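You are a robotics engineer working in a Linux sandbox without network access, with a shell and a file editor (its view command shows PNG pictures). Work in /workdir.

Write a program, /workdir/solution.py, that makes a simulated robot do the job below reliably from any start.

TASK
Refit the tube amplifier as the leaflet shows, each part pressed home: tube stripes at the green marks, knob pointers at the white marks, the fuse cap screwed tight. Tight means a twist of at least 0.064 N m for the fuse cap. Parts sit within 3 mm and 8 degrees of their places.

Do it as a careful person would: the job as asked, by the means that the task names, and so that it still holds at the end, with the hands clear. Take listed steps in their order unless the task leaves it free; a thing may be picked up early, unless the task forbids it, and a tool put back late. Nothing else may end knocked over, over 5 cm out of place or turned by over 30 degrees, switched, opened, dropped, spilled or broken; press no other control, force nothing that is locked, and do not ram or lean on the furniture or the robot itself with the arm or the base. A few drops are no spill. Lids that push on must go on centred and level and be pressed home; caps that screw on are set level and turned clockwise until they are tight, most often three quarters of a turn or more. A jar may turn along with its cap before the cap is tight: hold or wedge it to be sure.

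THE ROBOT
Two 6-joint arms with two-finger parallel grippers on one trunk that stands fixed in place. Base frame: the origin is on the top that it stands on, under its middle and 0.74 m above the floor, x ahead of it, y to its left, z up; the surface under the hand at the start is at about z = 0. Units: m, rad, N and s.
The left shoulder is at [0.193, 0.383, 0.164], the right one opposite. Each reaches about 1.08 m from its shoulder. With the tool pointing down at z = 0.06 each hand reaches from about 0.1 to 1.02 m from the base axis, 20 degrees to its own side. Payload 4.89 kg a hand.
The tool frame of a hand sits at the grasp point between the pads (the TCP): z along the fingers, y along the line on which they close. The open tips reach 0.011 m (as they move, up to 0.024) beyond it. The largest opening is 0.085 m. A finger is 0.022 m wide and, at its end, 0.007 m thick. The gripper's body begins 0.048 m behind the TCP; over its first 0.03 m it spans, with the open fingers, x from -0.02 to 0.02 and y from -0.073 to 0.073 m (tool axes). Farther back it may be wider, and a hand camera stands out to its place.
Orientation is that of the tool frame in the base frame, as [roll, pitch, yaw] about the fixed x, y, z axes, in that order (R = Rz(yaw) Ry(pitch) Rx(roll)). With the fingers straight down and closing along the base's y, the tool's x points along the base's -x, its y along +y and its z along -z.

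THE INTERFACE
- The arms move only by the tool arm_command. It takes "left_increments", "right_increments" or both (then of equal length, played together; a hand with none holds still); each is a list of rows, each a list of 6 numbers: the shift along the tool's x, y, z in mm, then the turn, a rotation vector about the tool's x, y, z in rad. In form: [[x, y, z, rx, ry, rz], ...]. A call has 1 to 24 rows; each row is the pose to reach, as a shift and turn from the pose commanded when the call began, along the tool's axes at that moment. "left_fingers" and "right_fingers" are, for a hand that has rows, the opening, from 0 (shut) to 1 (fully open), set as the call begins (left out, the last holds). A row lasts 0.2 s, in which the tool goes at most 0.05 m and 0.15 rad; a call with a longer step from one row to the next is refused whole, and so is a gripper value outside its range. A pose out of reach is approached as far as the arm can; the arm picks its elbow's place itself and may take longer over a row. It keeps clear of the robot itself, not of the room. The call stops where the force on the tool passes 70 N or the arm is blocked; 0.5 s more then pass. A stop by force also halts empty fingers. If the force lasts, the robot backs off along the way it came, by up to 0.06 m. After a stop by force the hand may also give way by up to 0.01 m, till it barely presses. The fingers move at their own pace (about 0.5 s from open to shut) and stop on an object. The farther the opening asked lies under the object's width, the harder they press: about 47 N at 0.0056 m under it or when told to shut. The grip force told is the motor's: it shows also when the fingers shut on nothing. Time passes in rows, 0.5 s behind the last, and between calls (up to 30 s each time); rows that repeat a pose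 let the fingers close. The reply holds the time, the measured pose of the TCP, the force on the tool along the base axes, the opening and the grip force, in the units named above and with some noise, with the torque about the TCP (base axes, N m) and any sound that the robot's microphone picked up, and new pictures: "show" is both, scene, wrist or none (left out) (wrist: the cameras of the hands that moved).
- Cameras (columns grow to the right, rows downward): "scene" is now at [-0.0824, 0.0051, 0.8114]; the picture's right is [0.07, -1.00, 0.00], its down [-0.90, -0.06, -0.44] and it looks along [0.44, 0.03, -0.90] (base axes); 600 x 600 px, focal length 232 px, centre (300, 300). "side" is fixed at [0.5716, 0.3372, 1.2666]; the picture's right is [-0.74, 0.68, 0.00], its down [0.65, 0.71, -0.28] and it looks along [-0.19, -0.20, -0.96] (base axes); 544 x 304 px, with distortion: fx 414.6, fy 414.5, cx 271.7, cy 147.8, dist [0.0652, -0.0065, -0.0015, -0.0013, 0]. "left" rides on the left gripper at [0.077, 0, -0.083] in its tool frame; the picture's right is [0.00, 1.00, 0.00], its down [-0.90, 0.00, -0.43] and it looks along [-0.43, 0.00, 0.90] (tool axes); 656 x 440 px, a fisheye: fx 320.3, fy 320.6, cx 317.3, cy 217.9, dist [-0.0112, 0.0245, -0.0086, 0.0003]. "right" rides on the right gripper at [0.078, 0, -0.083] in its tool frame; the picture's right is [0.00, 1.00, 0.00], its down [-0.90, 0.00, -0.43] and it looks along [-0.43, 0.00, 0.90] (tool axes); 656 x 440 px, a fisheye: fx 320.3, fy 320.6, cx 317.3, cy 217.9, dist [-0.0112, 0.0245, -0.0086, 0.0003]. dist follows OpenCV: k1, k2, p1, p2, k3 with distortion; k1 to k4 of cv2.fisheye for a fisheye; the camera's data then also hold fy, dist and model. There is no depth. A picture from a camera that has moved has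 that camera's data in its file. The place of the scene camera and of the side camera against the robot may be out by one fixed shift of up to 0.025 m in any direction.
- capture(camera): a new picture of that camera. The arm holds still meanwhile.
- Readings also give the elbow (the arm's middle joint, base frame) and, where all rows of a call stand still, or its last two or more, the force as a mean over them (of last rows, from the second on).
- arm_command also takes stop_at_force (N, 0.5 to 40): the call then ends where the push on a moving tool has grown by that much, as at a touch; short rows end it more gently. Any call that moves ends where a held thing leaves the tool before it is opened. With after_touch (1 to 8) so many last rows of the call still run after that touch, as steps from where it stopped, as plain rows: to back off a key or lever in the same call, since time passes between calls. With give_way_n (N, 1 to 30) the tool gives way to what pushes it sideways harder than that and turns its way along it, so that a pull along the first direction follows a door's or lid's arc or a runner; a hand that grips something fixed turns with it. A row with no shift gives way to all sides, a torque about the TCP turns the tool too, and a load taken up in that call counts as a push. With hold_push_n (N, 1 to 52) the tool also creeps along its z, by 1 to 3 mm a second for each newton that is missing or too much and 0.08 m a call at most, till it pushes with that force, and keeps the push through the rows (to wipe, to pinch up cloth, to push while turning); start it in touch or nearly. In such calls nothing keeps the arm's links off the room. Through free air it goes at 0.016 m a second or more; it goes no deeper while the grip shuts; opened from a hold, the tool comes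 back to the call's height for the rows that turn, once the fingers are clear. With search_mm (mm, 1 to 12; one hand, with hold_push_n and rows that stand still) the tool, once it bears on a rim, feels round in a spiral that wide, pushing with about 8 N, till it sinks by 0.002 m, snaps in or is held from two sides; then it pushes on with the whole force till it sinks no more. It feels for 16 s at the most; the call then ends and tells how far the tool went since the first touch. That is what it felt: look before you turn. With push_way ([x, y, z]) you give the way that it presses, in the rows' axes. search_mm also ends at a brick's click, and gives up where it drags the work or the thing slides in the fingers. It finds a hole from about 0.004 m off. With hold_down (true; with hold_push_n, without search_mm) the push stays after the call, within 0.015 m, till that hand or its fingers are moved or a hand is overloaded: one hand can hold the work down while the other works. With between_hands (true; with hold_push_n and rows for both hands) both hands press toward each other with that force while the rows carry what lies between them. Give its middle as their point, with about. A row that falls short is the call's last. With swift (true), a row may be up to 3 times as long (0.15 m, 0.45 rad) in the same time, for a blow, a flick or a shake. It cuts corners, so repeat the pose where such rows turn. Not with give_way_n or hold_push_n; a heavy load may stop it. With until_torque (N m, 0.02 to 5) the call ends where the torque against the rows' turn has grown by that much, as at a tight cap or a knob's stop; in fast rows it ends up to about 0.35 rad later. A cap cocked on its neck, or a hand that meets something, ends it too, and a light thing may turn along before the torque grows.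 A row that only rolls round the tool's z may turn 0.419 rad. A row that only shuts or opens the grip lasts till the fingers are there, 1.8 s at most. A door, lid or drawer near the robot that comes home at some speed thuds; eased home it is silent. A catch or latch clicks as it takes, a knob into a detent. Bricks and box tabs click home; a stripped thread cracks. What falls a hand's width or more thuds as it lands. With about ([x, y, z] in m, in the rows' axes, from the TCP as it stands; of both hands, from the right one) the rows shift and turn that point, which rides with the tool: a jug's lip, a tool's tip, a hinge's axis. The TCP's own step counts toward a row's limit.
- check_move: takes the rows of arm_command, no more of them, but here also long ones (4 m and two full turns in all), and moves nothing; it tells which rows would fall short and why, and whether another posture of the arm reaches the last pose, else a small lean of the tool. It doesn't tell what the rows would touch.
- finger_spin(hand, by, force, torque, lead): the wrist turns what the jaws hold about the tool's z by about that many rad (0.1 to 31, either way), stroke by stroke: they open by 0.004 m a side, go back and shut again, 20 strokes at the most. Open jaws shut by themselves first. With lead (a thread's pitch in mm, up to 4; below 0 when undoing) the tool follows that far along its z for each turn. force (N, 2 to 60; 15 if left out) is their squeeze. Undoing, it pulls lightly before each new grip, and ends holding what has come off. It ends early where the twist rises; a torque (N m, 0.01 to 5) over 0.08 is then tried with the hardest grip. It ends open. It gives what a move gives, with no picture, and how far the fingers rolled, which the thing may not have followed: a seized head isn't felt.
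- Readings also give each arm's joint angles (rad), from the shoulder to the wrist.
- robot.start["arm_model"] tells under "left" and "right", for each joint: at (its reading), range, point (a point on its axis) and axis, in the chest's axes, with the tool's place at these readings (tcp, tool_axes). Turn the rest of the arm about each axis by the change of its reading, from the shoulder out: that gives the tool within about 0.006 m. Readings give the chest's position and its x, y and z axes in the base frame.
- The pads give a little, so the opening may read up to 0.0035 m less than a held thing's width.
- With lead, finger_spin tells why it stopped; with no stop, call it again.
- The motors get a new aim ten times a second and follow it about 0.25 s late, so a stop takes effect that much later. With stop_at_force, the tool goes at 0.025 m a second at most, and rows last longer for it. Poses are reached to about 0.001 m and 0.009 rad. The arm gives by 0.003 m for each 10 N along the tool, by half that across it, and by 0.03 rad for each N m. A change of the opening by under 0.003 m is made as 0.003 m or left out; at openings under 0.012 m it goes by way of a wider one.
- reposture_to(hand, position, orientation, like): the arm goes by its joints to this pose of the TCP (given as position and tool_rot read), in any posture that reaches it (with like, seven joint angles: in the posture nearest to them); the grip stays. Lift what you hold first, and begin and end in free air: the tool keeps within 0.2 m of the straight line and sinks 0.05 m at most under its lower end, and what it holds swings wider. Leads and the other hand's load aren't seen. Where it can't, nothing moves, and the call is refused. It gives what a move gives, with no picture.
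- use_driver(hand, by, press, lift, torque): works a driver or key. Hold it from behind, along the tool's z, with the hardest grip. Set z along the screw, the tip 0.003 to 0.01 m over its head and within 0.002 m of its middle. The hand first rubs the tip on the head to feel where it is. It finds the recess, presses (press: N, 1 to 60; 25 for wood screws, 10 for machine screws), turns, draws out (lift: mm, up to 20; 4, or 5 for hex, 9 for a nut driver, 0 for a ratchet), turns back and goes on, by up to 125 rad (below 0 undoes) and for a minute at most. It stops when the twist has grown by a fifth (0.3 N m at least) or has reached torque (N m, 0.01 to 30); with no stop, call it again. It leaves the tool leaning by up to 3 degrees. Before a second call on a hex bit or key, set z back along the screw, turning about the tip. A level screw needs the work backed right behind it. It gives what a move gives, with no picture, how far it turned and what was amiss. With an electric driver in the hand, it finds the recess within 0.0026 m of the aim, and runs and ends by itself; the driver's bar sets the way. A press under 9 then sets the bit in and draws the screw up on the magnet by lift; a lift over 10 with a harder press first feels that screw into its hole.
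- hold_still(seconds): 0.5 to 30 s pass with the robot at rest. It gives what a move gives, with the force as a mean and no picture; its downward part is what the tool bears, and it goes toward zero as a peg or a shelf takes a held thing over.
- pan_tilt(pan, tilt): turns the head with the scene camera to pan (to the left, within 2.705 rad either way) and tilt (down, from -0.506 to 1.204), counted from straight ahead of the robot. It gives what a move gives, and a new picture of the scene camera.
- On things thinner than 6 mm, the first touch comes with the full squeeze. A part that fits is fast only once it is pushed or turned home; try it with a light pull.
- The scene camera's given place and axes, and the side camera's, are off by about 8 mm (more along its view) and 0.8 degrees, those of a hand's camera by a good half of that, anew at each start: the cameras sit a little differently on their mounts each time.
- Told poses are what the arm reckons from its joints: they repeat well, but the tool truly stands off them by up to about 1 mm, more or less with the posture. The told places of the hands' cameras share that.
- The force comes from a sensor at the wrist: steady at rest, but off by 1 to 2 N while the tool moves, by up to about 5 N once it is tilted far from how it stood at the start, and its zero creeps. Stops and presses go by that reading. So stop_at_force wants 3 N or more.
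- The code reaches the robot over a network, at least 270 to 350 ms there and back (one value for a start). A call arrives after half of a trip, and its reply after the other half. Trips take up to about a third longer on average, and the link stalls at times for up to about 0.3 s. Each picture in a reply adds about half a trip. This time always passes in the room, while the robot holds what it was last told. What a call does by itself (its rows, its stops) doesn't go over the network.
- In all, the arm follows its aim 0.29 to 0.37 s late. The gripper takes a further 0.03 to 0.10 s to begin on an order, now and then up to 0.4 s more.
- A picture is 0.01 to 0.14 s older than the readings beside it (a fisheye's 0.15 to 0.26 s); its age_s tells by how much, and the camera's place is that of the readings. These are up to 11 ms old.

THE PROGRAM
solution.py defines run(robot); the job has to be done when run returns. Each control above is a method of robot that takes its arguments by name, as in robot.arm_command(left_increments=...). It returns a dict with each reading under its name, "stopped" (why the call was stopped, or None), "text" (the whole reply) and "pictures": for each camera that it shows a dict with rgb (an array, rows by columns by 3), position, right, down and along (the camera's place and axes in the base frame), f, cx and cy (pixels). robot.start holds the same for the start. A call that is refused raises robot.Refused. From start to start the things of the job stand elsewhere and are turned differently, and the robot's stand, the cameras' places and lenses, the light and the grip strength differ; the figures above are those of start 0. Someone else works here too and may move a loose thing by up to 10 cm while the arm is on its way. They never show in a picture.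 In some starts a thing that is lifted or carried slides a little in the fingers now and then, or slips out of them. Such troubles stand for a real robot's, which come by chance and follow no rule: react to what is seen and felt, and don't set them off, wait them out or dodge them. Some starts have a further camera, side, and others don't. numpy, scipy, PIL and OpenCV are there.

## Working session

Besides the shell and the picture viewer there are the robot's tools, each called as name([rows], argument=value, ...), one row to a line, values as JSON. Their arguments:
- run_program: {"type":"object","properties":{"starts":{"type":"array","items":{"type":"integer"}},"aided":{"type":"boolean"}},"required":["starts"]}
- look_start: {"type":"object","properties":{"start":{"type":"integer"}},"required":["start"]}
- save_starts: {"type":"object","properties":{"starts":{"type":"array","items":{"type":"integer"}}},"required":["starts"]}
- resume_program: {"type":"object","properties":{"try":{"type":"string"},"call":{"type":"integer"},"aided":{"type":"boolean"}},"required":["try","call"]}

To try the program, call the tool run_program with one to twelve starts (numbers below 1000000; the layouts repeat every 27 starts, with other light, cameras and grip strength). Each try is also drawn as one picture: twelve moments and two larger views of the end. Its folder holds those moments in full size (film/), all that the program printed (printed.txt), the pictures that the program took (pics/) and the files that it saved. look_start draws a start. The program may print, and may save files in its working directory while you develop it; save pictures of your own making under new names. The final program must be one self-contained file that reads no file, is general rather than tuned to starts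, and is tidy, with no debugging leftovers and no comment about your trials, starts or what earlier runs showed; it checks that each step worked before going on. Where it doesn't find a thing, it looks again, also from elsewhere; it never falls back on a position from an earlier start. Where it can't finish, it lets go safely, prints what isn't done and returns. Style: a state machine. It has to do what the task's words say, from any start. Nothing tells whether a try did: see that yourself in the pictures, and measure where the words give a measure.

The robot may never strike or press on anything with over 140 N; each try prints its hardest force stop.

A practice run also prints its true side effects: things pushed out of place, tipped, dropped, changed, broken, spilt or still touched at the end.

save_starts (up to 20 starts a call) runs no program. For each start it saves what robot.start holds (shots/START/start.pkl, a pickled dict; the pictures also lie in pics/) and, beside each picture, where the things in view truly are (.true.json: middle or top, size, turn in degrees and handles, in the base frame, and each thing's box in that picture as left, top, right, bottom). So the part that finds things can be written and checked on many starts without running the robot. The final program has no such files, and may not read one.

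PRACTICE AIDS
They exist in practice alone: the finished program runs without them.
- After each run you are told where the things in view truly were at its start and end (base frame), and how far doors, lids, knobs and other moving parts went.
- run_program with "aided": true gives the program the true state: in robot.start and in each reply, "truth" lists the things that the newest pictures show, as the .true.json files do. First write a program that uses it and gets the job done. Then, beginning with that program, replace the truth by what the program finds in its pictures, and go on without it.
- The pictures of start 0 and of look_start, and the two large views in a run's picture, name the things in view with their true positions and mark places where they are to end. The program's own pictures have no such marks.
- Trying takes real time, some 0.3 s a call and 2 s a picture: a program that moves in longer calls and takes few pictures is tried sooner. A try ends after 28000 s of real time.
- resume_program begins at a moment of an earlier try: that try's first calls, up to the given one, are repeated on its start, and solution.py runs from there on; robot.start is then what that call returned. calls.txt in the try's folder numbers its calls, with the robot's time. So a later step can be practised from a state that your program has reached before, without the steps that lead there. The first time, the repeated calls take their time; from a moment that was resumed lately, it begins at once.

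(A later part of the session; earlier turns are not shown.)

run_program(starts=[0,3,2,4,6,11,12,13], aided=true)

```text
start 0: the program ran to its end; ended at 1905 s after 757 calls; force stops 0; side effects: none; picture: runs/019_start0/film.png
truly, at the start (base frame, m): cartridge fuse middle [0.25, 0.322, 0.02], turned -98.0 degrees; brown based tube middle [0.563, 0.341, 0.02], turned 46.0 degrees; blue capacitor middle [0.514, -0.219, 0.015], turned 169.0 degrees; blue capacitor middle [0.535, 0.003, 0.015], turned 180.0 degrees; black based tube middle [0.399, 0.435, 0.055], turned -128.0 degrees; black based tube middle [0.381, 0.305, 0.055], turned -86.0 degrees; black based tube middle [0.325, 0.379, 0.055], turned -63.0 degrees; black based tube middle [0.268, 0.453, 0.055], turned -113.0 degrees; red based tube middle [0.333, 0.444, 0.042], turned -73.0 degrees; shield can middle [0.528, -0.299, 0.019], turned -165.0 degrees; red based tube middle [0.316, 0.313, 0.042], turned -133.0 degrees; shield can middle [0.422, -0.219, 0.019], turned -78.0 degrees; red based tube middle [0.259, 0.388, 0.042], turned -90.0 degrees; shield can middle [0.528, -0.452, 0.019], turned 146.0 degrees; pointer knob middle [0.215, -0.161, 0.01], turned 94.0 degrees; pointer knob middle [0.086, -0.162, 0.01], turned -51.0 degrees
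truly, at the end (base frame, m): brown based tube middle [0.421, 0.05, 0.116], turned -90.0 degrees; blue capacitor middle [0.427, -0.009, 0.086], turned 73.0 degrees; blue capacitor middle [0.428, 0.108, 0.087], turned 49.0 degrees; black based tube middle [0.354, 0.098, 0.106], turned -90.0 degrees; black based tube middle [0.353, 0.002, 0.106], turned -91.0 degrees; black based tube middle [0.354, 0.166, 0.106], turned -90.0 degrees; black based tube middle [0.353, -0.066, 0.106], turned -89.0 degrees; red based tube middle [0.303, 0.05, 0.093], turned -91.0 degrees; shield can middle [0.303, -0.032, 0.097], turned 0.0 degrees; red based tube middle [0.304, 0.132, 0.093], turned -91.0 degrees; shield can middle [0.303, 0.05, 0.097], turned 0.0 degrees; red based tube middle [0.303, -0.032, 0.093], turned -91.0 degrees; shield can middle [0.304, 0.132, 0.097], turned 0.0 degrees; pointer knob middle [0.256, 0.091, 0.069], turned -91.0 degrees; pointer knob middle [0.255, 0.009, 0.069], turned -91.0 degrees; pointer knob middle [0.255, -0.074, 0.069], turned -90.0 degrees

start 3: the program ran to its end; ended at 1931 s after 777 calls; force stops 0; side effects: none; picture: runs/019_start3/film.png
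truly, at the start (base frame, m): cartridge fuse middle [0.22, 0.245, 0.02], turned -98.0 degrees; brown based tube middle [0.359, 0.293, 0.065], turned -78.0 degrees; blue capacitor middle [0.418, -0.387, 0.015], turned 161.0 degrees; blue capacitor middle [0.471, -0.241, 0.015], turned -98.0 degrees; black based tube middle [0.525, 0.327, 0.015], turned 170.0 degrees; black based tube middle [0.484, 0.279, 0.015], turned -141.0 degrees; black based tube middle [0.294, 0.302, 0.055], turned -63.0 degrees; black based tube middle [0.279, 0.496, 0.015], turned 42.0 degrees; red based tube middle [0.478, 0.479, 0.014], turned 41.0 degrees; shield can middle [0.517, 0.019, 0.019], turned -140.0 degrees; red based tube middle [0.285, 0.237, 0.042], turned -133.0 degrees; shield can middle [0.617, -0.37, 0.019], turned -79.0 degrees; red based tube middle [0.229, 0.311, 0.042], turned -90.0 degrees; shield can middle [0.563, -0.482, 0.019], turned -127.0 degrees; pointer knob middle [0.189, -0.112, 0.01], turned 49.0 degrees; pointer knob middle [0.196, -0.326, 0.01], turned 2.0 degrees
truly, at the end (base frame, m): brown based tube middle [0.421, 0.0, 0.116], turned -90.0 degrees; blue capacitor middle [0.428, 0.058, 0.086], turned 50.0 degrees; blue capacitor middle [0.427, -0.058, 0.086], turned -49.0 degrees; black based tube middle [0.354, 0.116, 0.106], turned -90.0 degrees; black based tube middle [0.354, 0.048, 0.106], turned -90.0 degrees; black based tube middle [0.353, -0.116, 0.106], turned -90.0 degrees; black based tube middle [0.353, -0.048, 0.106], turned -91.0 degrees; red based tube middle [0.304, 0.082, 0.093], turned -90.0 degrees; shield can middle [0.304, 0.082, 0.097], turned 0.0 degrees; red based tube middle [0.303, 0.0, 0.093], turned -90.0 degrees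; shield can middle [0.303, 0.0, 0.097], turned 0.0 degrees; red based tube middle [0.303, -0.082, 0.093], turned -91.0 degrees; shield can middle [0.303, -0.082, 0.097], turned -1.0 degrees; pointer knob middle [0.256, 0.041, 0.069], turned -89.0 degrees; pointer knob middle [0.255, -0.124, 0.069], turned -89.0 degrees; pointer knob middle [0.255, -0.041, 0.069], turned -90.0 degrees

start 2: the program ran to its end; ended at 2403 s after 910 calls; force stops 0; side effects: none; picture: runs/019_start2/film.png
truly, at the start (base frame, m): cartridge fuse middle [0.284, 0.199, 0.02], turned -90.0 degrees; brown based tube middle [0.416, 0.265, 0.065], turned -70.0 degrees; blue capacitor middle [0.372, -0.47, 0.015], turned 72.0 degrees; blue capacitor middle [0.59, -0.331, 0.015], turned -74.0 degrees; black based tube middle [0.416, 0.331, 0.055], turned -120.0 degrees; black based tube middle [0.416, 0.199, 0.055], turned -78.0 degrees; black based tube middle [0.35, 0.265, 0.055], turned -55.0 degrees; black based tube middle [0.178, 0.36, 0.015], turned 100.0 degrees; red based tube middle [0.35, 0.331, 0.042], turned -65.0 degrees; shield can middle [0.49, -0.386, 0.019], turned 132.0 degrees; red based tube middle [0.315, 0.149, 0.014], turned 77.0 degrees; shield can middle [0.603, -0.447, 0.019], turned -45.0 degrees; red based tube middle [0.178, 0.257, 0.014], turned 104.0 degrees; shield can middle [0.244, -0.526, 0.019], turned 69.0 degrees; pointer knob middle [0.094, -0.172, 0.01], turned 15.0 degrees; pointer knob middle [0.167, -0.224, 0.01], turned -113.0 degrees
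truly, at the end (base frame, m): brown based tube middle [0.422, -0.05, 0.116], turned -89.0 degrees; blue capacitor middle [0.428, -0.108, 0.086], turned -50.0 degrees; blue capacitor middle [0.428, 0.008, 0.087], turned 50.0 degrees; black based tube middle [0.354, -0.098, 0.106], turned -90.0 degrees; black based tube middle [0.354, -0.002, 0.106], turned -89.0 degrees; black based tube middle [0.354, -0.166, 0.106], turned -90.0 degrees; black based tube middle [0.354, 0.066, 0.106], turned -88.0 degrees; red based tube middle [0.304, -0.05, 0.093], turned -91.0 degrees; shield can middle [0.304, 0.032, 0.097], turned 1.0 degrees; red based tube middle [0.304, -0.132, 0.093], turned -90.0 degrees; shield can middle [0.304, -0.05, 0.097], turned 0.0 degrees; shield can middle [0.304, -0.132, 0.097], turned 0.0 degrees; pointer knob middle [0.256, 0.074, 0.069], turned -90.0 degrees; pointer knob middle [0.256, -0.009, 0.069], turned -91.0 degrees; pointer knob middle [0.256, -0.174, 0.069], turned -89.0 degrees; pointer knob middle [0.256, -0.091, 0.069], turned -90.0 degrees

start 4: the program ran to its end; ended at 2202 s after 859 calls; force stops 0; side effects: none; picture: runs/019_start4/film.png
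truly, at the start (base frame, m): cartridge fuse middle [0.265, 0.343, 0.02], turned -88.0 degrees; brown based tube middle [0.395, 0.414, 0.065], turned -68.0 degrees; blue capacitor middle [0.05, -0.245, 0.015], turned -73.0 degrees; blue capacitor middle [0.399, -0.364, 0.015], turned 32.0 degrees; black based tube middle [0.583, 0.414, 0.015], turned 149.0 degrees; black based tube middle [0.511, 0.3, 0.015], turned 64.0 degrees; black based tube middle [0.329, 0.412, 0.055], turned -53.0 degrees; black based tube middle [0.209, 0.466, 0.015], turned 173.0 degrees; red based tube middle [0.326, 0.478, 0.042], turned -63.0 degrees; shield can middle [0.109, -0.013, 0.019], turned -108.0 degrees; red based tube middle [0.303, 0.254, 0.014], turned -86.0 degrees; shield can middle [0.41, -0.184, 0.019], turned 161.0 degrees; red based tube middle [0.263, 0.409, 0.042], turned -80.0 degrees; shield can middle [0.54, -0.19, 0.019], turned -87.0 degrees; pointer knob middle [0.122, -0.121, 0.01], turned 78.0 degrees; pointer knob middle [0.212, -0.245, 0.01], turned -172.0 degrees
truly, at the end (base frame, m): brown based tube middle [0.421, 0.05, 0.116], turned -90.0 degrees; blue capacitor middle [0.427, -0.008, 0.086], turned 116.0 degrees; blue capacitor middle [0.428, 0.108, 0.086], turned 49.0 degrees; black based tube middle [0.354, 0.166, 0.106], turned -91.0 degrees; black based tube middle [0.354, 0.098, 0.106], turned -91.0 degrees; black based tube middle [0.353, 0.002, 0.106], turned -90.0 degrees; black based tube middle [0.353, -0.066, 0.106], turned -92.0 degrees; red based tube middle [0.303, 0.05, 0.093], turned -91.0 degrees; shield can middle [0.303, -0.032, 0.097], turned 0.0 degrees; red based tube middle [0.304, 0.132, 0.093], turned -90.0 degrees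; shield can middle [0.304, 0.132, 0.097], turned 0.0 degrees; red based tube middle [0.303, -0.032, 0.093], turned -91.0 degrees; shield can middle [0.303, 0.05, 0.097], turned 0.0 degrees; pointer knob middle [0.256, 0.175, 0.069], turned -92.0 degrees; pointer knob middle [0.256, 0.092, 0.069], turned -90.0 degrees; pointer knob middle [0.255, -0.073, 0.069], turned -91.0 degrees

start 6: the program ran to its end; ended at 2445 s after 944 calls; force stops 0; side effects: none; picture: runs/019_start6/film.png
truly, at the start (base frame, m): cartridge fuse middle [0.284, 0.299, 0.02], turned -90.0 degrees; brown based tube middle [0.504, 0.334, 0.02], turned -41.0 degrees; blue capacitor middle [0.502, 0.013, 0.015], turned 127.0 degrees; blue capacitor middle [0.346, -0.304, 0.015], turned -25.0 degrees; black based tube middle [0.556, 0.511, 0.015], turned 130.0 degrees; black based tube middle [0.462, 0.254, 0.015], turned 100.0 degrees; black based tube middle [0.35, 0.365, 0.055], turned -55.0 degrees; black based tube middle [0.293, 0.561, 0.015], turned 46.0 degrees; red based tube middle [0.434, 0.526, 0.014], turned 115.0 degrees; shield can middle [0.471, -0.244, 0.019], turned -157.0 degrees; red based tube middle [0.35, 0.299, 0.042], turned -125.0 degrees; shield can middle [0.354, -0.433, 0.019], turned -60.0 degrees; red based tube middle [0.284, 0.365, 0.042], turned -82.0 degrees; shield can middle [0.508, -0.058, 0.019], turned -84.0 degrees; pointer knob middle [0.203, -0.207, 0.01], turned 95.0 degrees; pointer knob middle [0.214, -0.297, 0.01], turned -130.0 degrees
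truly, at the end (base frame, m): brown based tube middle [0.422, 0.05, 0.116], turned -89.0 degrees; blue capacitor middle [0.428, -0.008, 0.086], turned -43.0 degrees; blue capacitor middle [0.428, 0.108, 0.086], turned 50.0 degrees; black based tube middle [0.354, 0.166, 0.106], turned -90.0 degrees; black based tube middle [0.354, -0.066, 0.106], turned -89.0 degrees; black based tube middle [0.354, 0.002, 0.106], turned -90.0 degrees; black based tube middle [0.354, 0.098, 0.106], turned -89.0 degrees; red based tube middle [0.304, 0.132, 0.093], turned -90.0 degrees; shield can middle [0.304, 0.05, 0.097], turned 0.0 degrees; red based tube middle [0.304, 0.05, 0.093], turned -90.0 degrees; shield can middle [0.304, 0.132, 0.097], turned 0.0 degrees; red based tube middle [0.304, -0.032, 0.093], turned -90.0 degrees; shield can middle [0.304, -0.032, 0.097], turned 14.0 degrees; pointer knob middle [0.256, 0.174, 0.069], turned -90.0 degrees; pointer knob middle [0.256, -0.074, 0.069], turned -90.0 degrees; pointer knob middle [0.256, 0.009, 0.069], turned -90.0 degrees

start 11: the program ran to its end; ended at 3517 s after 1441 calls; force stops 0; side effects: none; picture: runs/019_start11/film.png
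truly, at the start (base frame, m): cartridge fuse middle [0.284, 0.299, 0.02], turned -90.0 degrees; brown based tube middle [0.519, 0.346, 0.02], turned 129.0 degrees; blue capacitor middle [0.408, -0.253, 0.015], turned 71.0 degrees; blue capacitor middle [0.564, -0.256, 0.015], turned 64.0 degrees; black based tube middle [0.56, 0.491, 0.015], turned -141.0 degrees; black based tube middle [0.466, 0.244, 0.016], turned -78.0 degrees; black based tube middle [0.35, 0.365, 0.055], turned -55.0 degrees; black based tube middle [0.239, 0.511, 0.015], turned 97.0 degrees; red based tube middle [0.446, 0.55, 0.014], turned 134.0 degrees; shield can middle [0.112, -0.202, 0.019], turned 163.0 degrees; red based tube middle [0.397, 0.244, 0.033], turned 140.0 degrees; shield can middle [0.536, -0.059, 0.019], turned -160.0 degrees; red based tube middle [0.284, 0.365, 0.042], turned -82.0 degrees; shield can middle [0.49, -0.365, 0.019], turned -77.0 degrees; pointer knob middle [0.189, -0.108, 0.01], turned -82.0 degrees; pointer knob middle [0.205, -0.23, 0.01], turned 24.0 degrees
truly, at the end (base frame, m): brown based tube middle [0.422, 0.05, 0.116], turned -91.0 degrees; blue capacitor middle [0.428, 0.108, 0.086], turned 49.0 degrees; blue capacitor middle [0.428, -0.008, 0.086], turned -50.0 degrees; black based tube middle [0.354, 0.166, 0.106], turned -90.0 degrees; black based tube middle [0.353, 0.002, 0.106], turned -90.0 degrees; black based tube middle [0.353, -0.066, 0.106], turned -90.0 degrees; black based tube middle [0.354, 0.098, 0.106], turned -90.0 degrees; red based tube middle [0.304, 0.132, 0.093], turned -91.0 degrees; shield can middle [0.303, -0.032, 0.097], turned 0.0 degrees; red based tube middle [0.304, 0.05, 0.093], turned -84.0 degrees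; shield can middle [0.304, 0.132, 0.097], turned -28.0 degrees; red based tube middle [0.303, -0.032, 0.093], turned -91.0 degrees; shield can middle [0.304, 0.05, 0.097], turned -1.0 degrees; pointer knob middle [0.256, 0.174, 0.069], turned -91.0 degrees; pointer knob middle [0.256, 0.091, 0.069], turned -97.0 degrees; pointer knob middle [0.206, 0.021, 0.013], turned -8.0 degrees

start 12: the program ran to its end; ended at 2348 s after 941 calls; force stops 0; side effects: none; picture: runs/019_start12/film.png
truly, at the start (base frame, m): cartridge fuse middle [0.284, 0.299, 0.02], turned -90.0 degrees; brown based tube middle [0.416, 0.365, 0.065], turned -70.0 degrees; blue capacitor middle [0.559, -0.401, 0.015], turned 148.0 degrees; blue capacitor middle [0.512, -0.077, 0.015], turned -166.0 degrees; black based tube middle [0.624, 0.38, 0.015], turned 10.0 degrees; black based tube middle [0.412, 0.247, 0.015], turned 77.0 degrees; black based tube middle [0.35, 0.365, 0.055], turned -55.0 degrees; black based tube middle [0.349, 0.551, 0.015], turned -103.0 degrees; red based tube middle [0.477, 0.501, 0.014], turned 52.0 degrees; shield can middle [0.064, -0.278, 0.019], turned -19.0 degrees; red based tube middle [0.35, 0.299, 0.042], turned -125.0 degrees; shield can middle [0.429, -0.234, 0.019], turned -123.0 degrees; red based tube middle [0.197, 0.305, 0.014], turned -48.0 degrees; shield can middle [0.388, -0.398, 0.019], turned -41.0 degrees; pointer knob middle [0.173, -0.09, 0.01], turned 32.0 degrees; pointer knob middle [0.051, -0.119, 0.01], turned -11.0 degrees
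truly, at the end (base frame, m): brown based tube middle [0.422, 0.05, 0.116], turned -90.0 degrees; blue capacitor middle [0.428, -0.008, 0.086], turned -52.0 degrees; blue capacitor middle [0.428, 0.108, 0.086], turned 50.0 degrees; black based tube middle [0.354, 0.098, 0.106], turned -89.0 degrees; black based tube middle [0.354, -0.066, 0.106], turned -91.0 degrees; black based tube middle [0.354, 0.002, 0.106], turned -90.0 degrees; black based tube middle [0.354, 0.166, 0.106], turned -90.0 degrees; red based tube middle [0.304, 0.132, 0.093], turned -91.0 degrees; shield can middle [0.304, -0.032, 0.097], turned 0.0 degrees; red based tube middle [0.304, -0.032, 0.093], turned -90.0 degrees; shield can middle [0.304, 0.05, 0.097], turned -1.0 degrees; shield can middle [0.304, 0.132, 0.097], turned 0.0 degrees; pointer knob middle [0.256, 0.174, 0.069], turned -90.0 degrees; pointer knob middle [0.256, 0.009, 0.069], turned -89.0 degrees; pointer knob middle [0.256, -0.074, 0.069], turned -90.0 degrees; pointer knob middle [0.256, 0.091, 0.069], turned -90.0 degrees

start 13: the program ran to its end; ended at 2001 s after 815 calls; force stops 0; side effects: none; picture: runs/019_start13/film.png
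truly, at the start (base frame, m): cartridge fuse middle [0.219, 0.391, 0.02], turned -101.0 degrees; brown based tube middle [0.486, 0.385, 0.02], turned 0.0 degrees; blue capacitor middle [0.477, -0.168, 0.015], turned 157.0 degrees; blue capacitor middle [0.34, -0.351, 0.015], turned 15.0 degrees; black based tube middle [0.533, 0.507, 0.015], turned 121.0 degrees; black based tube middle [0.512, 0.293, 0.015], turned 119.0 degrees; black based tube middle [0.297, 0.443, 0.055], turned -66.0 degrees; black based tube middle [0.244, 0.52, 0.055], turned -116.0 degrees; red based tube middle [0.309, 0.508, 0.042], turned -76.0 degrees; shield can middle [0.564, -0.165, 0.019], turned 140.0 degrees; red based tube middle [0.408, 0.295, 0.014], turned 63.0 degrees; shield can middle [0.278, -0.276, 0.019], turned -176.0 degrees; red based tube middle [0.232, 0.455, 0.042], turned -93.0 degrees; shield can middle [0.514, -0.027, 0.019], turned -72.0 degrees; pointer knob middle [0.165, 0.059, 0.01], turned -109.0 degrees; pointer knob middle [0.144, -0.089, 0.01], turned -69.0 degrees
truly, at the end (base frame, m): brown based tube middle [0.421, 0.1, 0.116], turned -90.0 degrees; blue capacitor middle [0.428, 0.041, 0.086], turned -51.0 degrees; blue capacitor middle [0.428, 0.158, 0.086], turned 50.0 degrees; black based tube middle [0.354, 0.148, 0.106], turned -90.0 degrees; black based tube middle [0.354, 0.216, 0.106], turned -90.0 degrees; black based tube middle [0.353, 0.052, 0.106], turned -91.0 degrees; black based tube middle [0.353, -0.016, 0.106], turned -87.0 degrees; red based tube middle [0.304, 0.182, 0.093], turned -91.0 degrees; shield can middle [0.304, 0.182, 0.097], turned -1.0 degrees; red based tube middle [0.303, 0.018, 0.093], turned -92.0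 degrees; shield can middle [0.303, 0.018, 0.097], turned -4.0 degrees; red based tube middle [0.303, 0.1, 0.093], turned -91.0 degrees; shield can middle [0.303, 0.1, 0.097], turned 14.0 degrees; pointer knob middle [0.256, 0.224, 0.069], turned -91.0 degrees; pointer knob middle [0.256, 0.141, 0.069], turned -92.0 degrees; pointer knob middle [0.255, -0.024, 0.069], turned -91.0 degrees
```

```bash
cd /workdir && for s in 0 3 2 4 6 11 12 13; do echo "== $s"; cat runs/019_start$s/printed.txt | head -40; done; cat dev/lg.sh; cat dev/hook.py
```

```text
== 0
== 3
== 2
== 4
== 6
== 11
== 12
== 13
#!/bin/bash
# lg.sh RUN from to : compact log between two call numbers
awk -v a=$2 -v b=$3 '{ if (match($0,/#[0-9]+/)) n=substr($0,RSTART+1,RLENGTH-1)+0; if (n>=a && n<=b) print }' /workdir/runs/$1/log.txt | sed -e "s/'hold_push_n'/push/; s/'stop_at_force'/stop/; s/'search_mm'/search/; s/the \(right\|left\) tool went since the first touch/went/; s/ cpu[0-9]*//; s/markNone worldNone//; s/^   / /" | cut -c1-${4:-170}


# ================================================================ development wrapper (not part of the final program)
import pickle, time, traceback, resource
RESUME = None
STOP_AFTER = None
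class Spy:
    def __init__(s, robot):
        s.r, s.start, s.Refused, s.n, s.calls, s.last = robot, robot.start, robot.Refused, 0, {}, robot.start
    def __getattr__(s, name):
        def call(**kw):
            s.n += 1
            try: reply = getattr(s.r, name)(**kw)
            except s.r.Refused as e:
                LOG(f'   #{s.n} REFUSED {e}'); raise
            s.last = reply
            s.calls[s.n] = (name, kw, {k: v for k, v in reply.items() if k != 'pictures'}, {h: {k: v for k, v in p.items() if k != 'rgb'} for h, p in reply['pictures'].items()})
            ex = [x for x in reply['text'].split('\n') if x and not x.startswith(('clock', 'left_', 'right_', 'chest', 'head', 'left joints', 'right joints', 'truth', 'picture'))]
            opts = {k: v for k, v in kw.items() if not k.endswith(('increments', 'push_way', 'camera'))}
            if name == 'arm_command' and (ex or set(opts) - {'left_fingers', 'right_fingers', 'stop_at_force'}):
                h = 'left' if 'left_increments' in kw else 'right'
                ex = [('touch' if 'as much as was asked' in x else x[:230]) for x in ex]
                LOG(f"   #{s.n} {h[0]} {opts} {mm(reply[h + '_position'])} F{reply[h + '_ft_force']} Tz{reply[h + '_wrist_torque'][2]} w{reply[h + '_grip_width'] * 1000:.1f} {ex}")
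            return reply
        return call
def mm(v): return '(' + ' '.join(f'{x * 1000:.1f}' for x in v) + ')'
def dg(v): return 'None' if v is None else f'{np.degrees(heading(v)):.1f}'
def LOG(x):
    with open('log.txt', 'a') as f: f.write(x + '\n')
def plain(x):
    if isinstance(x, (Part, Frame, Camera)): return (type(x).__name__, {k: plain(v) for k, v in x.__dict__.items()})
    if isinstance(x, Pose): return ('Pose', {k: getattr(x, k) for k in ('hand', 'position', 'axes', 'opening')})
    if isinstance(x, list): return [plain(v) for v in x]
    if isinstance(x, dict): return {k: plain(v) for k, v in x.items()}
    return x
def fancy(x):
    if isinstance(x, tuple) and len(x) == 2 and isinstance(x[0], str) and x[0] in ('Part', 'Frame', 'Camera', 'Pose'): return globals()[x[0]](**{k: fancy(v) for k, v in x[1].items()})
    if isinstance(x, list): return [fancy(v) for v in x]
    if isinstance(x, dict): return {k: fancy(v) for k, v in x.items()}
    return x
TNAME = {'brown tube': 'brown based', 'black tube': 'black based', 'red tube': 'red based', 'capacitor': 'capacitor', 'shield can': 'shield can', 'knob': 'knob', 'fuse': 'cartridge', 'fuse cap': 'cap '}
def versus(spy, part):
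    T = [t for t in spy.last.get('truth', []) if TNAME[part.kind] in t['name'] + ' ' and np.linalg.norm(t['centre'] - part.middle) < 0.04]
    if not T: return ''
    t = min(T, key=lambda t: np.linalg.norm(t['centre'] - part.middle))
    return f" | err{mm(part.middle - t['centre'])} yaw{t['yaw']} tilt{t['tilt']}"
def snapshot(job):
    b = job.bench
    return plain(dict(bench={k: v for k, v in b.__dict__.items()}, load=job.arms.load, cameras=job.arms.cameras, out=job.planner.avoided,
                      index=next((k for k, p in enumerate(b.loose) if p is job.part), None),
                      job={k: v for k, v in job.__dict__.items() if k not in ('arms', 'bench', 'planner', 'views') and not callable(v)}))
def restore(job, snap):
    snap = fancy(snap); job.bench.__dict__.update(snap['bench']); job.arms.load, job.arms.cameras, job.planner.avoided = snap['load'], snap['cameras'], snap['out']
    job.__dict__.update(snap['job'])
    if snap['index'] is not None: job.part = job.bench.loose[snap['index']]
def run(robot):
    spy = Spy(robot); job = Job(spy); snaps, events = [], []; first = [None]
    if RESUME:
        n, name, snap = [x for x in pickle.load(open(f'/workdir/runs/{RESUME[0]}/dev.pkl', 'rb'))['snaps'] if x[0] == RESUME[1]][0]
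        restore(job, snap); spy.n = n; first[0] = State[name]
    def save(): pickle.dump(dict(calls=spy.calls, snaps=snaps, events=events), open('dev.pkl', 'wb'))
    step, look, sight, measure, loc = job.step, job.arms.look, job.sight, job.measure, locate
    def step_(state):
        if first[0]: state, first[0] = first[0], None
        if STOP_AFTER and len(job.bench.fitted) >= STOP_AFTER: return State.FINISH
        snaps.append((spy.n, state.name, snapshot(job)))
        LOG(f"#{spy.n} t{job.arms.reading['clock']:.0f} cpu{time.process_time():.0f} {state.name} {job.kind} {len(job.bench.fitted)}" + (f' {mm(job.part.middle)}' if state.name == 'INSPECT' else ''))
        out = step(state)
        if state.name == 'SURVEY': LOG(f"   missing {[(k, job.bench.missing(k)) for k in SEATS if job.bench.missing(k)]} mem{resource.getrusage(0).ru_maxrss // 1024}")
        if state.name in ('ENTER', 'PRESS') and job.holder: LOG(f'   depth {job.depth() * 1000:.1f}')
        if state.name in ('SURVEY', 'RELEASE', 'RECOVER', 'TAMP'): save()
        return out
    def look_(hand):
        view = look(hand); view.n = spy.n; return view
    def sight_(hand):
        before = job.part; ok = sight(hand); p = job.part
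        events.append(('sight', [spy.n], plain(before), plain(p), ok))
        LOG(f'   #{spy.n} sight {hand[0]} {ok} d{mm(p.middle - before.middle)} s{p.score:.2f} ax{dg(p.axis)}{f' c{p.certainty:.2f}' if p.certainty else ''}{'' if p.mark is None else f' mark{dg(p.mark)} z{p.mark[2]:.2f}'}' + versus(spy, p)); return ok
    def measure_(hand, views, *a, **k):
        before = job.arms.load[hand]; p = measure(hand, views, *a, **k); l = job.arms.load[hand]
        events.append(('measure', [v.n for v in views], hand, plain(before), plain(l)))
        LOG(f'   #{spy.n} measure {hand[0]} foot{mm(l.at(0))} d{mm(l.at(0) - before.at(0))} ax{mm(l.axis)} s{p.score:.2f}{f' c{p.certainty:.2f}' if p.certainty else ''}{'' if l.mark is None else f' mark{l.mark.round(2)} world{dg(p.mark)}'}' + versus(spy, p)); return p
    def loc_(views, amp, *a):
        f, c = loc(views, amp, *a); LOG(f'   locate n{c} d{mm(f.origin - amp.origin)} a{np.degrees(f.angle):.2f}'); return f, c
    job.step, job.arms.look, job.sight, job.measure = step_, look_, sight_, measure_
    globals().update(locate=loc_, print=lambda *a: LOG('!! ' + ' '.join(map(str, a))))
    try: job.run()
    except Exception: LOG('!! ' + traceback.format_exc()); raise
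    finally: save()
```

View /workdir/runs/019_start11/film.png

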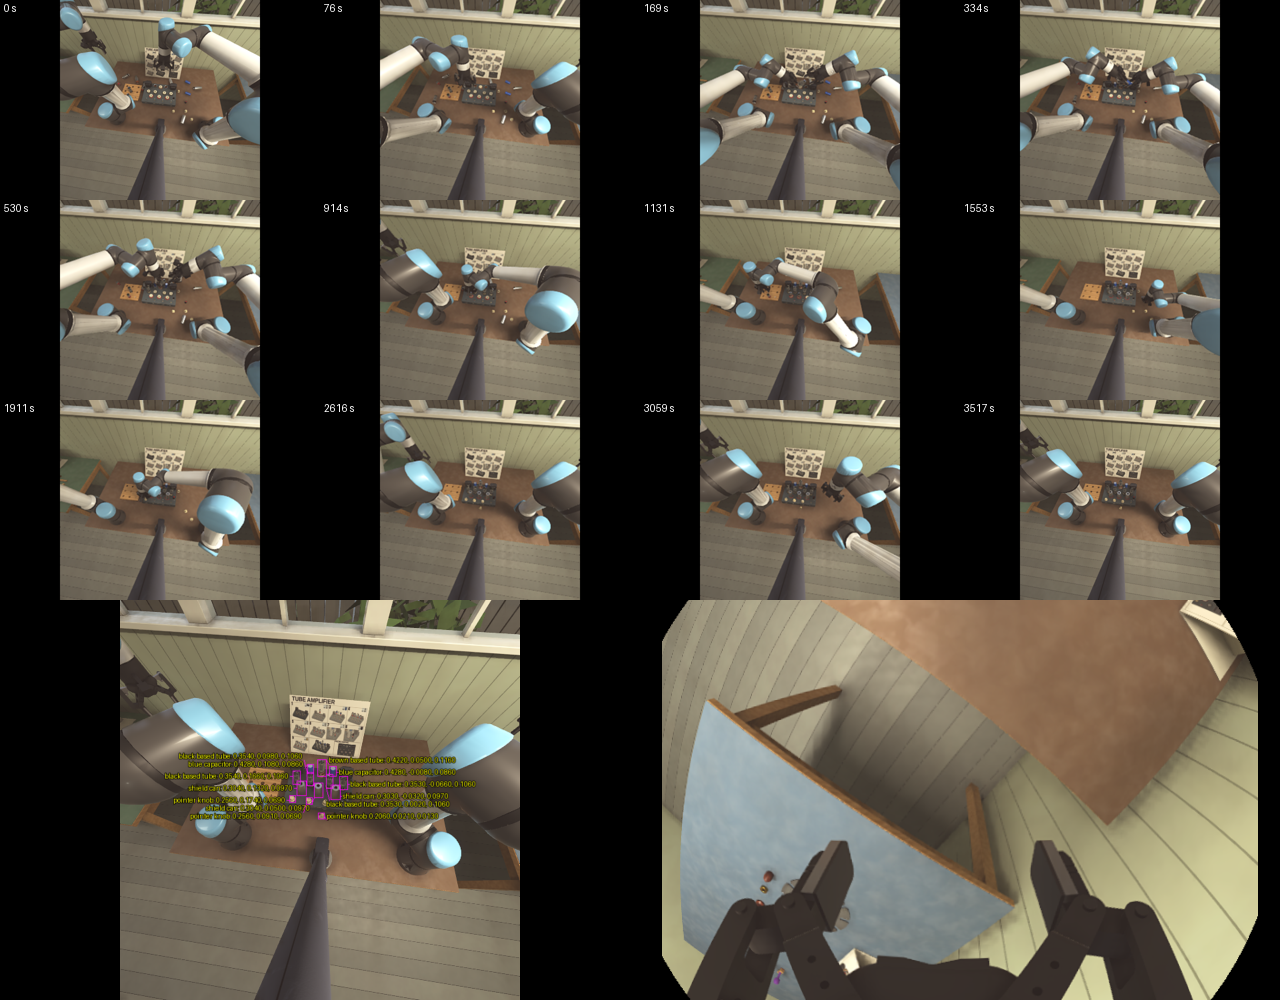

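```bash
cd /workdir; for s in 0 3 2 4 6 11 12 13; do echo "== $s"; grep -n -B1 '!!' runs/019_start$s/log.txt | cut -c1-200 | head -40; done
```

```text
== 0
438-#754 t1896 cpu305 CHOOSE None 19
439:!! The amplifier is refitted.
== 3
437-#774 t1922 cpu285 CHOOSE None 19
438:!! The amplifier is refitted.
== 2
332-#623 t1640 cpu229 SET_DOWN shield can 12
333:!! Setback: the right arm fell short of [0.096 0.153 0.053].
--
503-#907 t2393 cpu325 CHOOSE None 19
504:!! The amplifier is refitted.
== 4
455-#857 t2195 cpu235 CHOOSE None 19
456:!! The amplifier is refitted.
== 6
474-#942 t2437 cpu281 CHOOSE None 19
475:!! The amplifier is refitted.
== 11
431-   #796 l {'hold_push_n': 52} (255.9 10.5 96.0) F[-8.6, 10.6, 52.3] Tz0.01 w0.0 []
432:!! Setback: the knob is not home.
--
461-#873 t2244 cpu260 NUDGE knob 18
462:!! There is no way to grip the knob.
--
470-   #926 sight l True d(0.1 -0.1 0.0) s0.47 ax0.0 | err(3.0 -1.3 -3.7) yaw-17.0 tilt100
471:!! Setback: the left hand did not get hold of the knob.
--
481-   #988 sight r True d(-0.1 0.1 0.0) s0.34 ax0.0 | err(1.5 -0.3 -3.7) yaw-11.0 tilt100
482:!! Setback: the right hand did not get hold of the knob.
--
492-   #1050 sight r True d(0.2 0.2 0.0) s0.34 ax0.0 | err(2.1 -0.2 -3.7) yaw-10.0 tilt100
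493:!! Setback: the right hand did not get hold of the knob.
--
503-#1105 t2771 cpu313 NUDGE knob 18
504:!! There is no way to grip the knob.
--
512-   #1160 sight l True d(0.3 0.1 0.0) s0.45 ax0.0 | err(2.1 -0.1 -3.7) yaw-11.0 tilt100
513:!! Setback: the left hand did not get hold of the knob.
--
523-#1218 t3026 cpu337 NUDGE knob 18
524:!! There is no way to grip the knob.
--
554-   missing [] mem516
555:!! Not fitted: knob.
== 12
300-#574 t1499 cpu185 PICK shield can 12
301:!! Setback: the left arm fell short of [ 0.031 -0.266  0.087].
--
472-#939 t2340 cpu286 CHOOSE None 19
473:!! The amplifier is refitted.
== 13
459-#812 t1992 cpu211 CHOOSE None 19
460:!! The amplifier is refitted.
```

```bash
cd /workdir && dev/lg.sh 019_start11 700 880 200
```

```text
 #708 r {push: 4, 'until_torque': 0.12} (304.1 -94.9 99.0) F[0.7, 0.4, 2.6] Tz0.26 w20.4 []
 #712 r {push: 4, 'until_torque': 0.12} (304.1 -95.2 97.9) F[0.3, 0.1, 2.7] Tz0.24 w20.4 []
 #716 r {push: 4, 'until_torque': 0.12} (303.1 -95.3 98.3) F[-0.1, 0.3, 0.0] Tz-0.12 w20.4 ['stopped in row 3 (right hand): the torque grew by the amount asked; the commanded pose is now the measured 
#722 t1856 RELEASE fuse cap 14
#724 t1860 CHOOSE knob 15
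#724 t1860 INSPECT knob 15 (187.3 -108.1 9.3)
 #726 sight r True d(2.0 0.1 0.0) s0.55 ax0.0 mark8.6 z0.00 | err(0.3 0.0 -0.7) yaw-82.0 tilt0
#726 t1885 PICK knob 15
 #728 sight r True d(-0.0 -0.2 0.0) s0.62 ax0.0 mark8.6 z0.00 | err(0.3 -0.1 -0.7) yaw-82.0 tilt0
#731 t1894 ASSESS knob 15
 #732 measure r foot(0.3 -0.1 30.2) d(-0.1 -0.1 -0.0) ax(-3.5 0.1 -1000.0) s0.23 mark[-1.  0.  0.] world8.9 | err(0.5 -0.0 -0.2) yaw-82.0 tilt0
#732 t1894 ALIGN knob 15
 locate n4 d(-0.2 0.9 0.0) a-0.12
 locate n2 d(-0.8 0.4 0.0) a-0.20
 #737 measure r foot(0.8 -0.0 30.3) d(0.5 0.0 0.1) ax(-4.0 -0.4 -1000.0) s0.28 mark[-1. -0.  0.] world-0.3 | err(-0.9 -0.4 0.0) yaw-91.0 tilt0
#737 t1905 ENTER knob 15
 #739 r {stop: 5} (256.0 175.6 101.3) F[0.8, 0.1, 0.7] Tz0.03 w22.1 ['touch']
 depth 2.0
#739 t1909 PRESS knob 15
 #740 r {push: 14} (256.0 175.6 101.2) F[-1.8, -3.9, 16.3] Tz0.01 w22.1 []
 #741 r {push: 14, search: 3} (255.7 173.7 89.1) F[1.5, 1.2, 1.4] Tz0.01 w22.1 ['went: [-0.0001, -0.0019, -0.0122]', 'heard: snap', 'stopped in row 3 (right hand): it sank and bears again, or is held 
 depth 14.2
#741 t1914 RELEASE knob 15
#743 t1917 CHOOSE knob 16
#743 t1917 INSPECT knob 16 (203.0 -232.8 9.3)
 #745 sight r True d(1.7 1.7 0.0) s0.48 ax0.0 mark113.9 z0.00 | err(-0.3 -1.0 -0.7) yaw24.0 tilt0
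#745 t1938 PICK knob 16
 #751 sight l True d(-0.3 0.8 0.0) s0.53 ax0.0 mark114.6 z0.00 | err(-0.7 -0.2 -0.7) yaw24.0 tilt0
#754 t1969 ASSESS knob 16
 #755 measure l foot(-0.7 0.4 30.2) d(-0.6 0.4 -0.4) ax(-3.4 0.7 -1000.0) s0.31 mark[-0.98  0.17  0.  ] world113.7 | err(-0.3 0.2 0.3) yaw24.0 tilt0
#755 t1969 ALIGN knob 16
 locate n4 d(1.1 -1.1 0.0) a-0.26
 locate n2 d(-0.1 0.3 0.0) a-0.22
 #760 measure l foot(0.3 0.3 30.1) d(1.0 -0.1 -0.1) ax(-4.4 0.7 -1000.0) s0.28 mark[-0.99  0.17  0.  ] world-0.7 | err(-0.0 0.3 0.6) yaw-92.0 tilt0
#760 t1981 ENTER knob 16
 #762 l {stop: 5} (256.4 91.2 90.7) F[-0.2, 1.0, 1.3] Tz0.0 w22.1 ['touch']
 depth 12.4
#762 t1986 PRESS knob 16
 #763 l {push: 25} (256.4 91.1 90.4) F[-5.9, 5.5, 25.9] Tz0.0 w22.1 []
 #764 l {push: 35} (256.9 90.8 88.3) F[-4.3, 5.2, 29.2] Tz0.0 w22.1 []
 depth 14.8
#764 t1989 TAMP knob 16
 #768 l {stop: 4} (256.1 91.7 103.4) F[-0.6, 0.2, 2.2] Tz0.02 w0.0 ['touch']
 #769 l {push: 38} (255.9 91.9 102.0) F[-7.1, 6.8, 34.5] Tz0.0 w0.0 ['heard: snap']
#771 t2003 CHOOSE knob 17
#771 t2003 INSPECT knob 17 (128.8 -286.4 9.3)
 #774 sight l True d(1.1 1.0 0.0) s0.38 ax0.0 mark-80.3 z0.00 | err(0.9 0.6 -0.7) yaw-170.0 tilt0
#774 t2021 PICK knob 17
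 #777 sight l True d(0.2 -1.9 0.0) s0.51 ax0.0 mark-80.4 z0.00 | err(1.2 -1.3 -0.7) yaw-170.0 tilt0
#780 t2038 ASSESS knob 17
 #781 measure l foot(6.0 0.3 29.6) d(0.8 0.3 -0.2) ax(-166.6 -0.1 -986.0) s0.28 mark[-0.99 -0.01  0.17] world-80.7 | err(0.2 -0.3 0.0) yaw-170.0 tilt0
#781 t2038 ALIGN knob 17
 locate n4 d(0.3 -0.4 0.0) a-0.28
 locate n1 d(0.1 0.3 0.0) a-0.28
 #786 measure l foot(4.0 0.3 37.4) d(-2.0 0.0 7.8) ax(-359.8 7.1 -933.0) s0.40 mark[-0.93  0.02  0.36] world0.9 | err(5.2 0.3 -8.0) yaw-90.0 tilt0
#786 t2049 ENTER knob 17
 #788 l {stop: 5} (246.0 9.6 101.1) F[0.4, -0.2, 1.7] Tz0.03 w22.1 ['touch']
 depth 8.3
#788 t2055 PRESS knob 17
 #789 l {push: 25} (245.7 9.5 101.0) F[-2.2, 5.4, 23.9] Tz0.06 w22.1 []
 #790 l {push: 35} (244.5 9.4 98.4) F[-8.9, 6.6, 30.7] Tz0.06 w22.1 []
 depth 10.9
#790 t2058 TAMP knob 17
 #795 l {push: 38} (255.9 10.4 96.0) F[-5.8, 7.1, 36.3] Tz0.01 w0.0 []
 #796 l {push: 52} (255.9 10.5 96.0) F[-8.6, 10.6, 52.3] Tz0.01 w0.0 []
!! Setback: the knob is not home.
#797 t2073 RECOVER knob 17
#798 t2075 CHOOSE knob 17
#798 t2075 SURVEY knob 17
 locate n36 d(-0.3 -0.3 0.0) a-0.36
 missing [] mem516
#849 t2182 CHOOSE knob 17
#849 t2182 INSPECT knob 17 (430.4 -153.7 9.3)
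 #853 sight r True d(0.1 0.6 0.0) s0.61 ax0.0 mark82.1 z0.00
#853 t2200 PICK knob 17
 #856 sight r True d(-0.1 0.4 0.0) s0.51 ax0.0 mark84.4 z0.00
#859 t2215 ASSESS knob 17
 #860 measure r foot(10.8 0.1 27.8) d(0.9 0.1 -0.1) ax(-342.8 -0.1 -939.4) s0.27 mark[-0.94  0.05  0.34] world85.0
#860 t2215 ALIGN knob 17
 locate n4 d(-0.2 0.1 0.0) a-0.35
 locate n1 d(-0.9 0.8 0.0) a-0.35
 #865 measure r foot(11.0 0.1 27.5) d(0.1 -0.0 -0.3) ax(-343.8 0.3 -939.0) s0.22 mark[-0.94  0.05  0.34] world-0.4
#865 t2227 ENTER knob 17
 #867 r {stop: 5} (255.1 10.4 100.8) F[0.1, -0.4, 1.4] Tz0.03 w22.1 ['touch']
 depth 1.8
#867 t2231 PRESS knob 17
 #868 r {push: 14} (255.2 10.4 100.7) F[-3.9, -4.0, 14.2] Tz0.01 w22.1 []
 #869 r {push: 14, search: 3} (254.6 9.1 88.8) F[0.5, 0.8, 1.8] Tz0.05 w22.1 ['went: [-0.0004, -0.0013, -0.0121]', 'heard: snap', 'stopped in row 3 (right hand): it sank and bears again, or is held fr
 depth 13.8
#869 t2235 RELEASE knob 17
#871 t2239 CHOOSE knob 18
#871 t2239 INSPECT knob 18 (656.9 -148.9 9.3)
 #873 sight r True d(-6.8 3.6 0.0) s0.30 ax0.0
#873 t2244 PICK knob 18
#873 t2244 NUDGE knob 18
!! There is no way to grip the knob.
#873 t2244 SURVEY knob 18
 locate n31 d(1.2 -0.9 0.0) a-0.27
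 missing [] mem516
```

```bash
cd /workdir/dev && cat ins.py; export OMP_NUM_THREADS=1 OPENBLAS_NUM_THREADS=1; python ins.py 019_start11 019_start13 2>&1 | cut -c1-220
```

```text
import re,sys,glob
# one line per insertion
for d in sys.argv[1:]:
  for f in sorted(glob.glob(f'/workdir/runs/{d}/log.txt')):
    print('==',f.split('/')[-2]); m='';cur=None;po=0
    for l in open(f):
        if ' measure ' in l:
            m=re.search(r'ax\(\S+ \S+',l).group(0)[3:]+' '+re.search(r' s\S+',l).group(0)+(l.split('|')[1].rstrip() if '|' in l else ''); h=l.split()[2]
        if 'PASS_OVER' in l: po+=1
        if ' ENTER ' in l: cur=f"{l.split()[0]} {' '.join(l.split()[4:-1])[:7]} {h} p{po} {m} :"; po=0
        elif cur is not None:
            if l.startswith('   depth'): cur+=' '+l.split()[1]
            elif 'hold_push_n' in l and 'until' not in l: cur+=' '+('S' if 'search' in l else 'P')+re.search(r"hold_push_n': (\d+)",l).group(1)+('*' if 'snap' in l else '')
            elif 'until' in l: cur+=' T'
            elif 'snap' in l and not l.startswith('!!'): cur+='*'
            elif re.match(r'#\d+ t\d+ cpu\d+ (RELEASE|RECOVER)',l): print(cur+(' FAIL' if 'RECOVER' in l else '')); cur=None
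== 019_start11
#78 brown t r p1 5.3 -7.3  s0.39 err(-0.1 -0.1 -0.7) yaw-90.0 tilt0 : 12.5 P25* 14.0
#108 capacit l p1 -0.4 2.0  s0.65 err(0.1 0.9 -0.0) yaw50.0 tilt0 : 3.5 P25 P25 P35* 12.0
#142 capacit l p1 -2.2 3.3  s0.49 err(1.0 -0.8 -0.1) yaw-50.0 tilt0 : 3.9 P25 P25 P35* 11.7
#179 black t r p1 -6.6 3.2  s0.35 err(-0.2 0.7 -0.3) yaw-96.0 tilt0 : 12.7 P25* 13.8
#235 black t r p3 -0.1 2.3  s0.34 err(0.1 0.2 -0.2) yaw-90.0 tilt0 : 13.0 P25* 14.4
#292 black t r p3 10.5 3.9  s0.37 err(0.0 0.4 -0.6) yaw-89.0 tilt0 : 13.1 P25* 14.2
#313 black t l p0 -3.0 5.7  s0.36 err(0.2 0.0 0.5) yaw-90.0 tilt0 : 11.8 P25* 13.1
#347 red tub r p1 4.9 7.3  s0.39 err(0.1 0.3 -0.0) yaw-91.0 tilt0 : 12.4 P25* 13.7
#403 red tub r p1 -11.1 -5.6  s0.34 err(0.0 -0.3 0.0) yaw-82.0 tilt2 : -0.5 P14 S14* 13.7
#428 red tub r p0 5.4 3.2  s0.41 err(-0.3 0.2 -0.2) yaw-90.0 tilt0 : 12.6 P25* 13.8
#480 shield  r p1 -12.9 0.6  s0.27 err(-0.4 -0.0 -0.0) yaw-27.0 tilt0 : 13.4 P25* 14.6
#513 shield  l p1 3.0 1.0  s0.31 err(0.1 0.1 1.0) yaw0.0 tilt1 : 12.9 P25* 14.0
#549 shield  r p1 -4.2 -4.6  s0.30 err(0.1 0.3 -0.4) yaw0.0 tilt1 : 13.1 P25* 14.5
#595 fuse ca r p0 -8.0 1.1  s0.37 : 9.5 9.5 T T T T T T T T T T T T T T T T T T T T T T T
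#737 knob r p0 -4.0 -0.4  s0.28 err(-0.9 -0.4 0.0) yaw-91.0 tilt0 : 2.0 P14 S14* 14.2
#786 knob l p0 -359.8 7.1  s0.40 err(5.2 0.3 -8.0) yaw-90.0 tilt0 : 8.3 P25 P35 10.9 P38 P52 FAIL
#865 knob r p0 -343.8 0.3  s0.22 : 1.8 P14 S14* 13.8
== 019_start13
#99 brown t r p3 -17.2 -5.9  s0.39 err(0.9 -0.2 -0.8) yaw-88.0 tilt1 : 12.9 P25* 14.1
#130 capacit l p1 6.5 -3.1  s0.69 err(0.2 0.6 0.0) yaw51.0 tilt0 : 4.5 P25 P35* 12.4
#163 capacit l p1 3.4 4.3  s0.41 err(0.8 0.9 0.1) yaw-50.0 tilt0 : 3.8 P25 P25 P35* 12.1
#219 black t r p3 0.7 4.7  s0.34 err(-0.1 0.2 0.4) yaw-91.0 tilt0 : 12.1 P25* 13.3
#255 black t r p1 7.1 8.8  s0.34 err(0.1 0.6 -0.0) yaw-91.0 tilt0 : 12.2 P25* 13.4
#277 black t l p0 -4.3 9.3  s0.37 err(0.2 0.5 -0.2) yaw-91.0 tilt0 : 12.4 P25* 13.8
#304 black t l p0 170.3 5.0  s0.35 err(0.3 0.9 0.0) yaw-87.0 tilt0 : 12.3 P25* 13.3
#324 red tub l p0 -7.2 12.5  s0.39 err(-0.0 0.6 0.4) yaw-90.0 tilt1 : 12.0 P25* 13.3
#368 red tub l p2 -10.9 9.2  s0.39 err(0.9 0.9 0.4) yaw-92.0 tilt2 : 12.0 P25* 13.6
#429 red tub l p1 -1.7 10.9  s0.40 err(-0.2 0.8 1.0) yaw-91.0 tilt1 : 11.2 P25* 12.6
#461 shield  l p1 -145.7 16.5  s0.30 err(6.0 1.2 -3.9) yaw0.0 tilt1 : -0.2 P14 S14 P25 P35* 18.6
#499 shield  l p1 -0.4 2.9  s0.29 err(-0.7 0.7 0.6) yaw14.0 tilt1 : 13.0 P25* 14.2
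#533 shield  l p1 -0.8 -2.8  s0.26 err(0.4 0.8 1.2) yaw-5.0 tilt1 : 13.0 P25* 14.5
#580 fuse ca r p0 -33.5 -0.2  s0.36 : 8.3 8.3 T T T T T T T T T T T T T T T T T T T T T T T
#730 knob l p0 -2.0 -1.2  s0.30 err(-0.4 0.6 -0.1) yaw-90.0 tilt1 : 12.4 P25* 13.7
#750 knob r p0 -3.9 -0.0  s0.29 err(-0.1 -0.2 -0.2) yaw-91.0 tilt0 : 10.3 P25 P35* 13.4
#780 knob r p0 -2.5 0.5  s0.13 : 11.8 P25* 13.2
#804 knob l p0 -164.9 -0.7  s0.40 err(-1.1 -1.0 0.9) yaw-89.0 tilt1 : -0.0 P14 S14 P25 P35* 13.4
```

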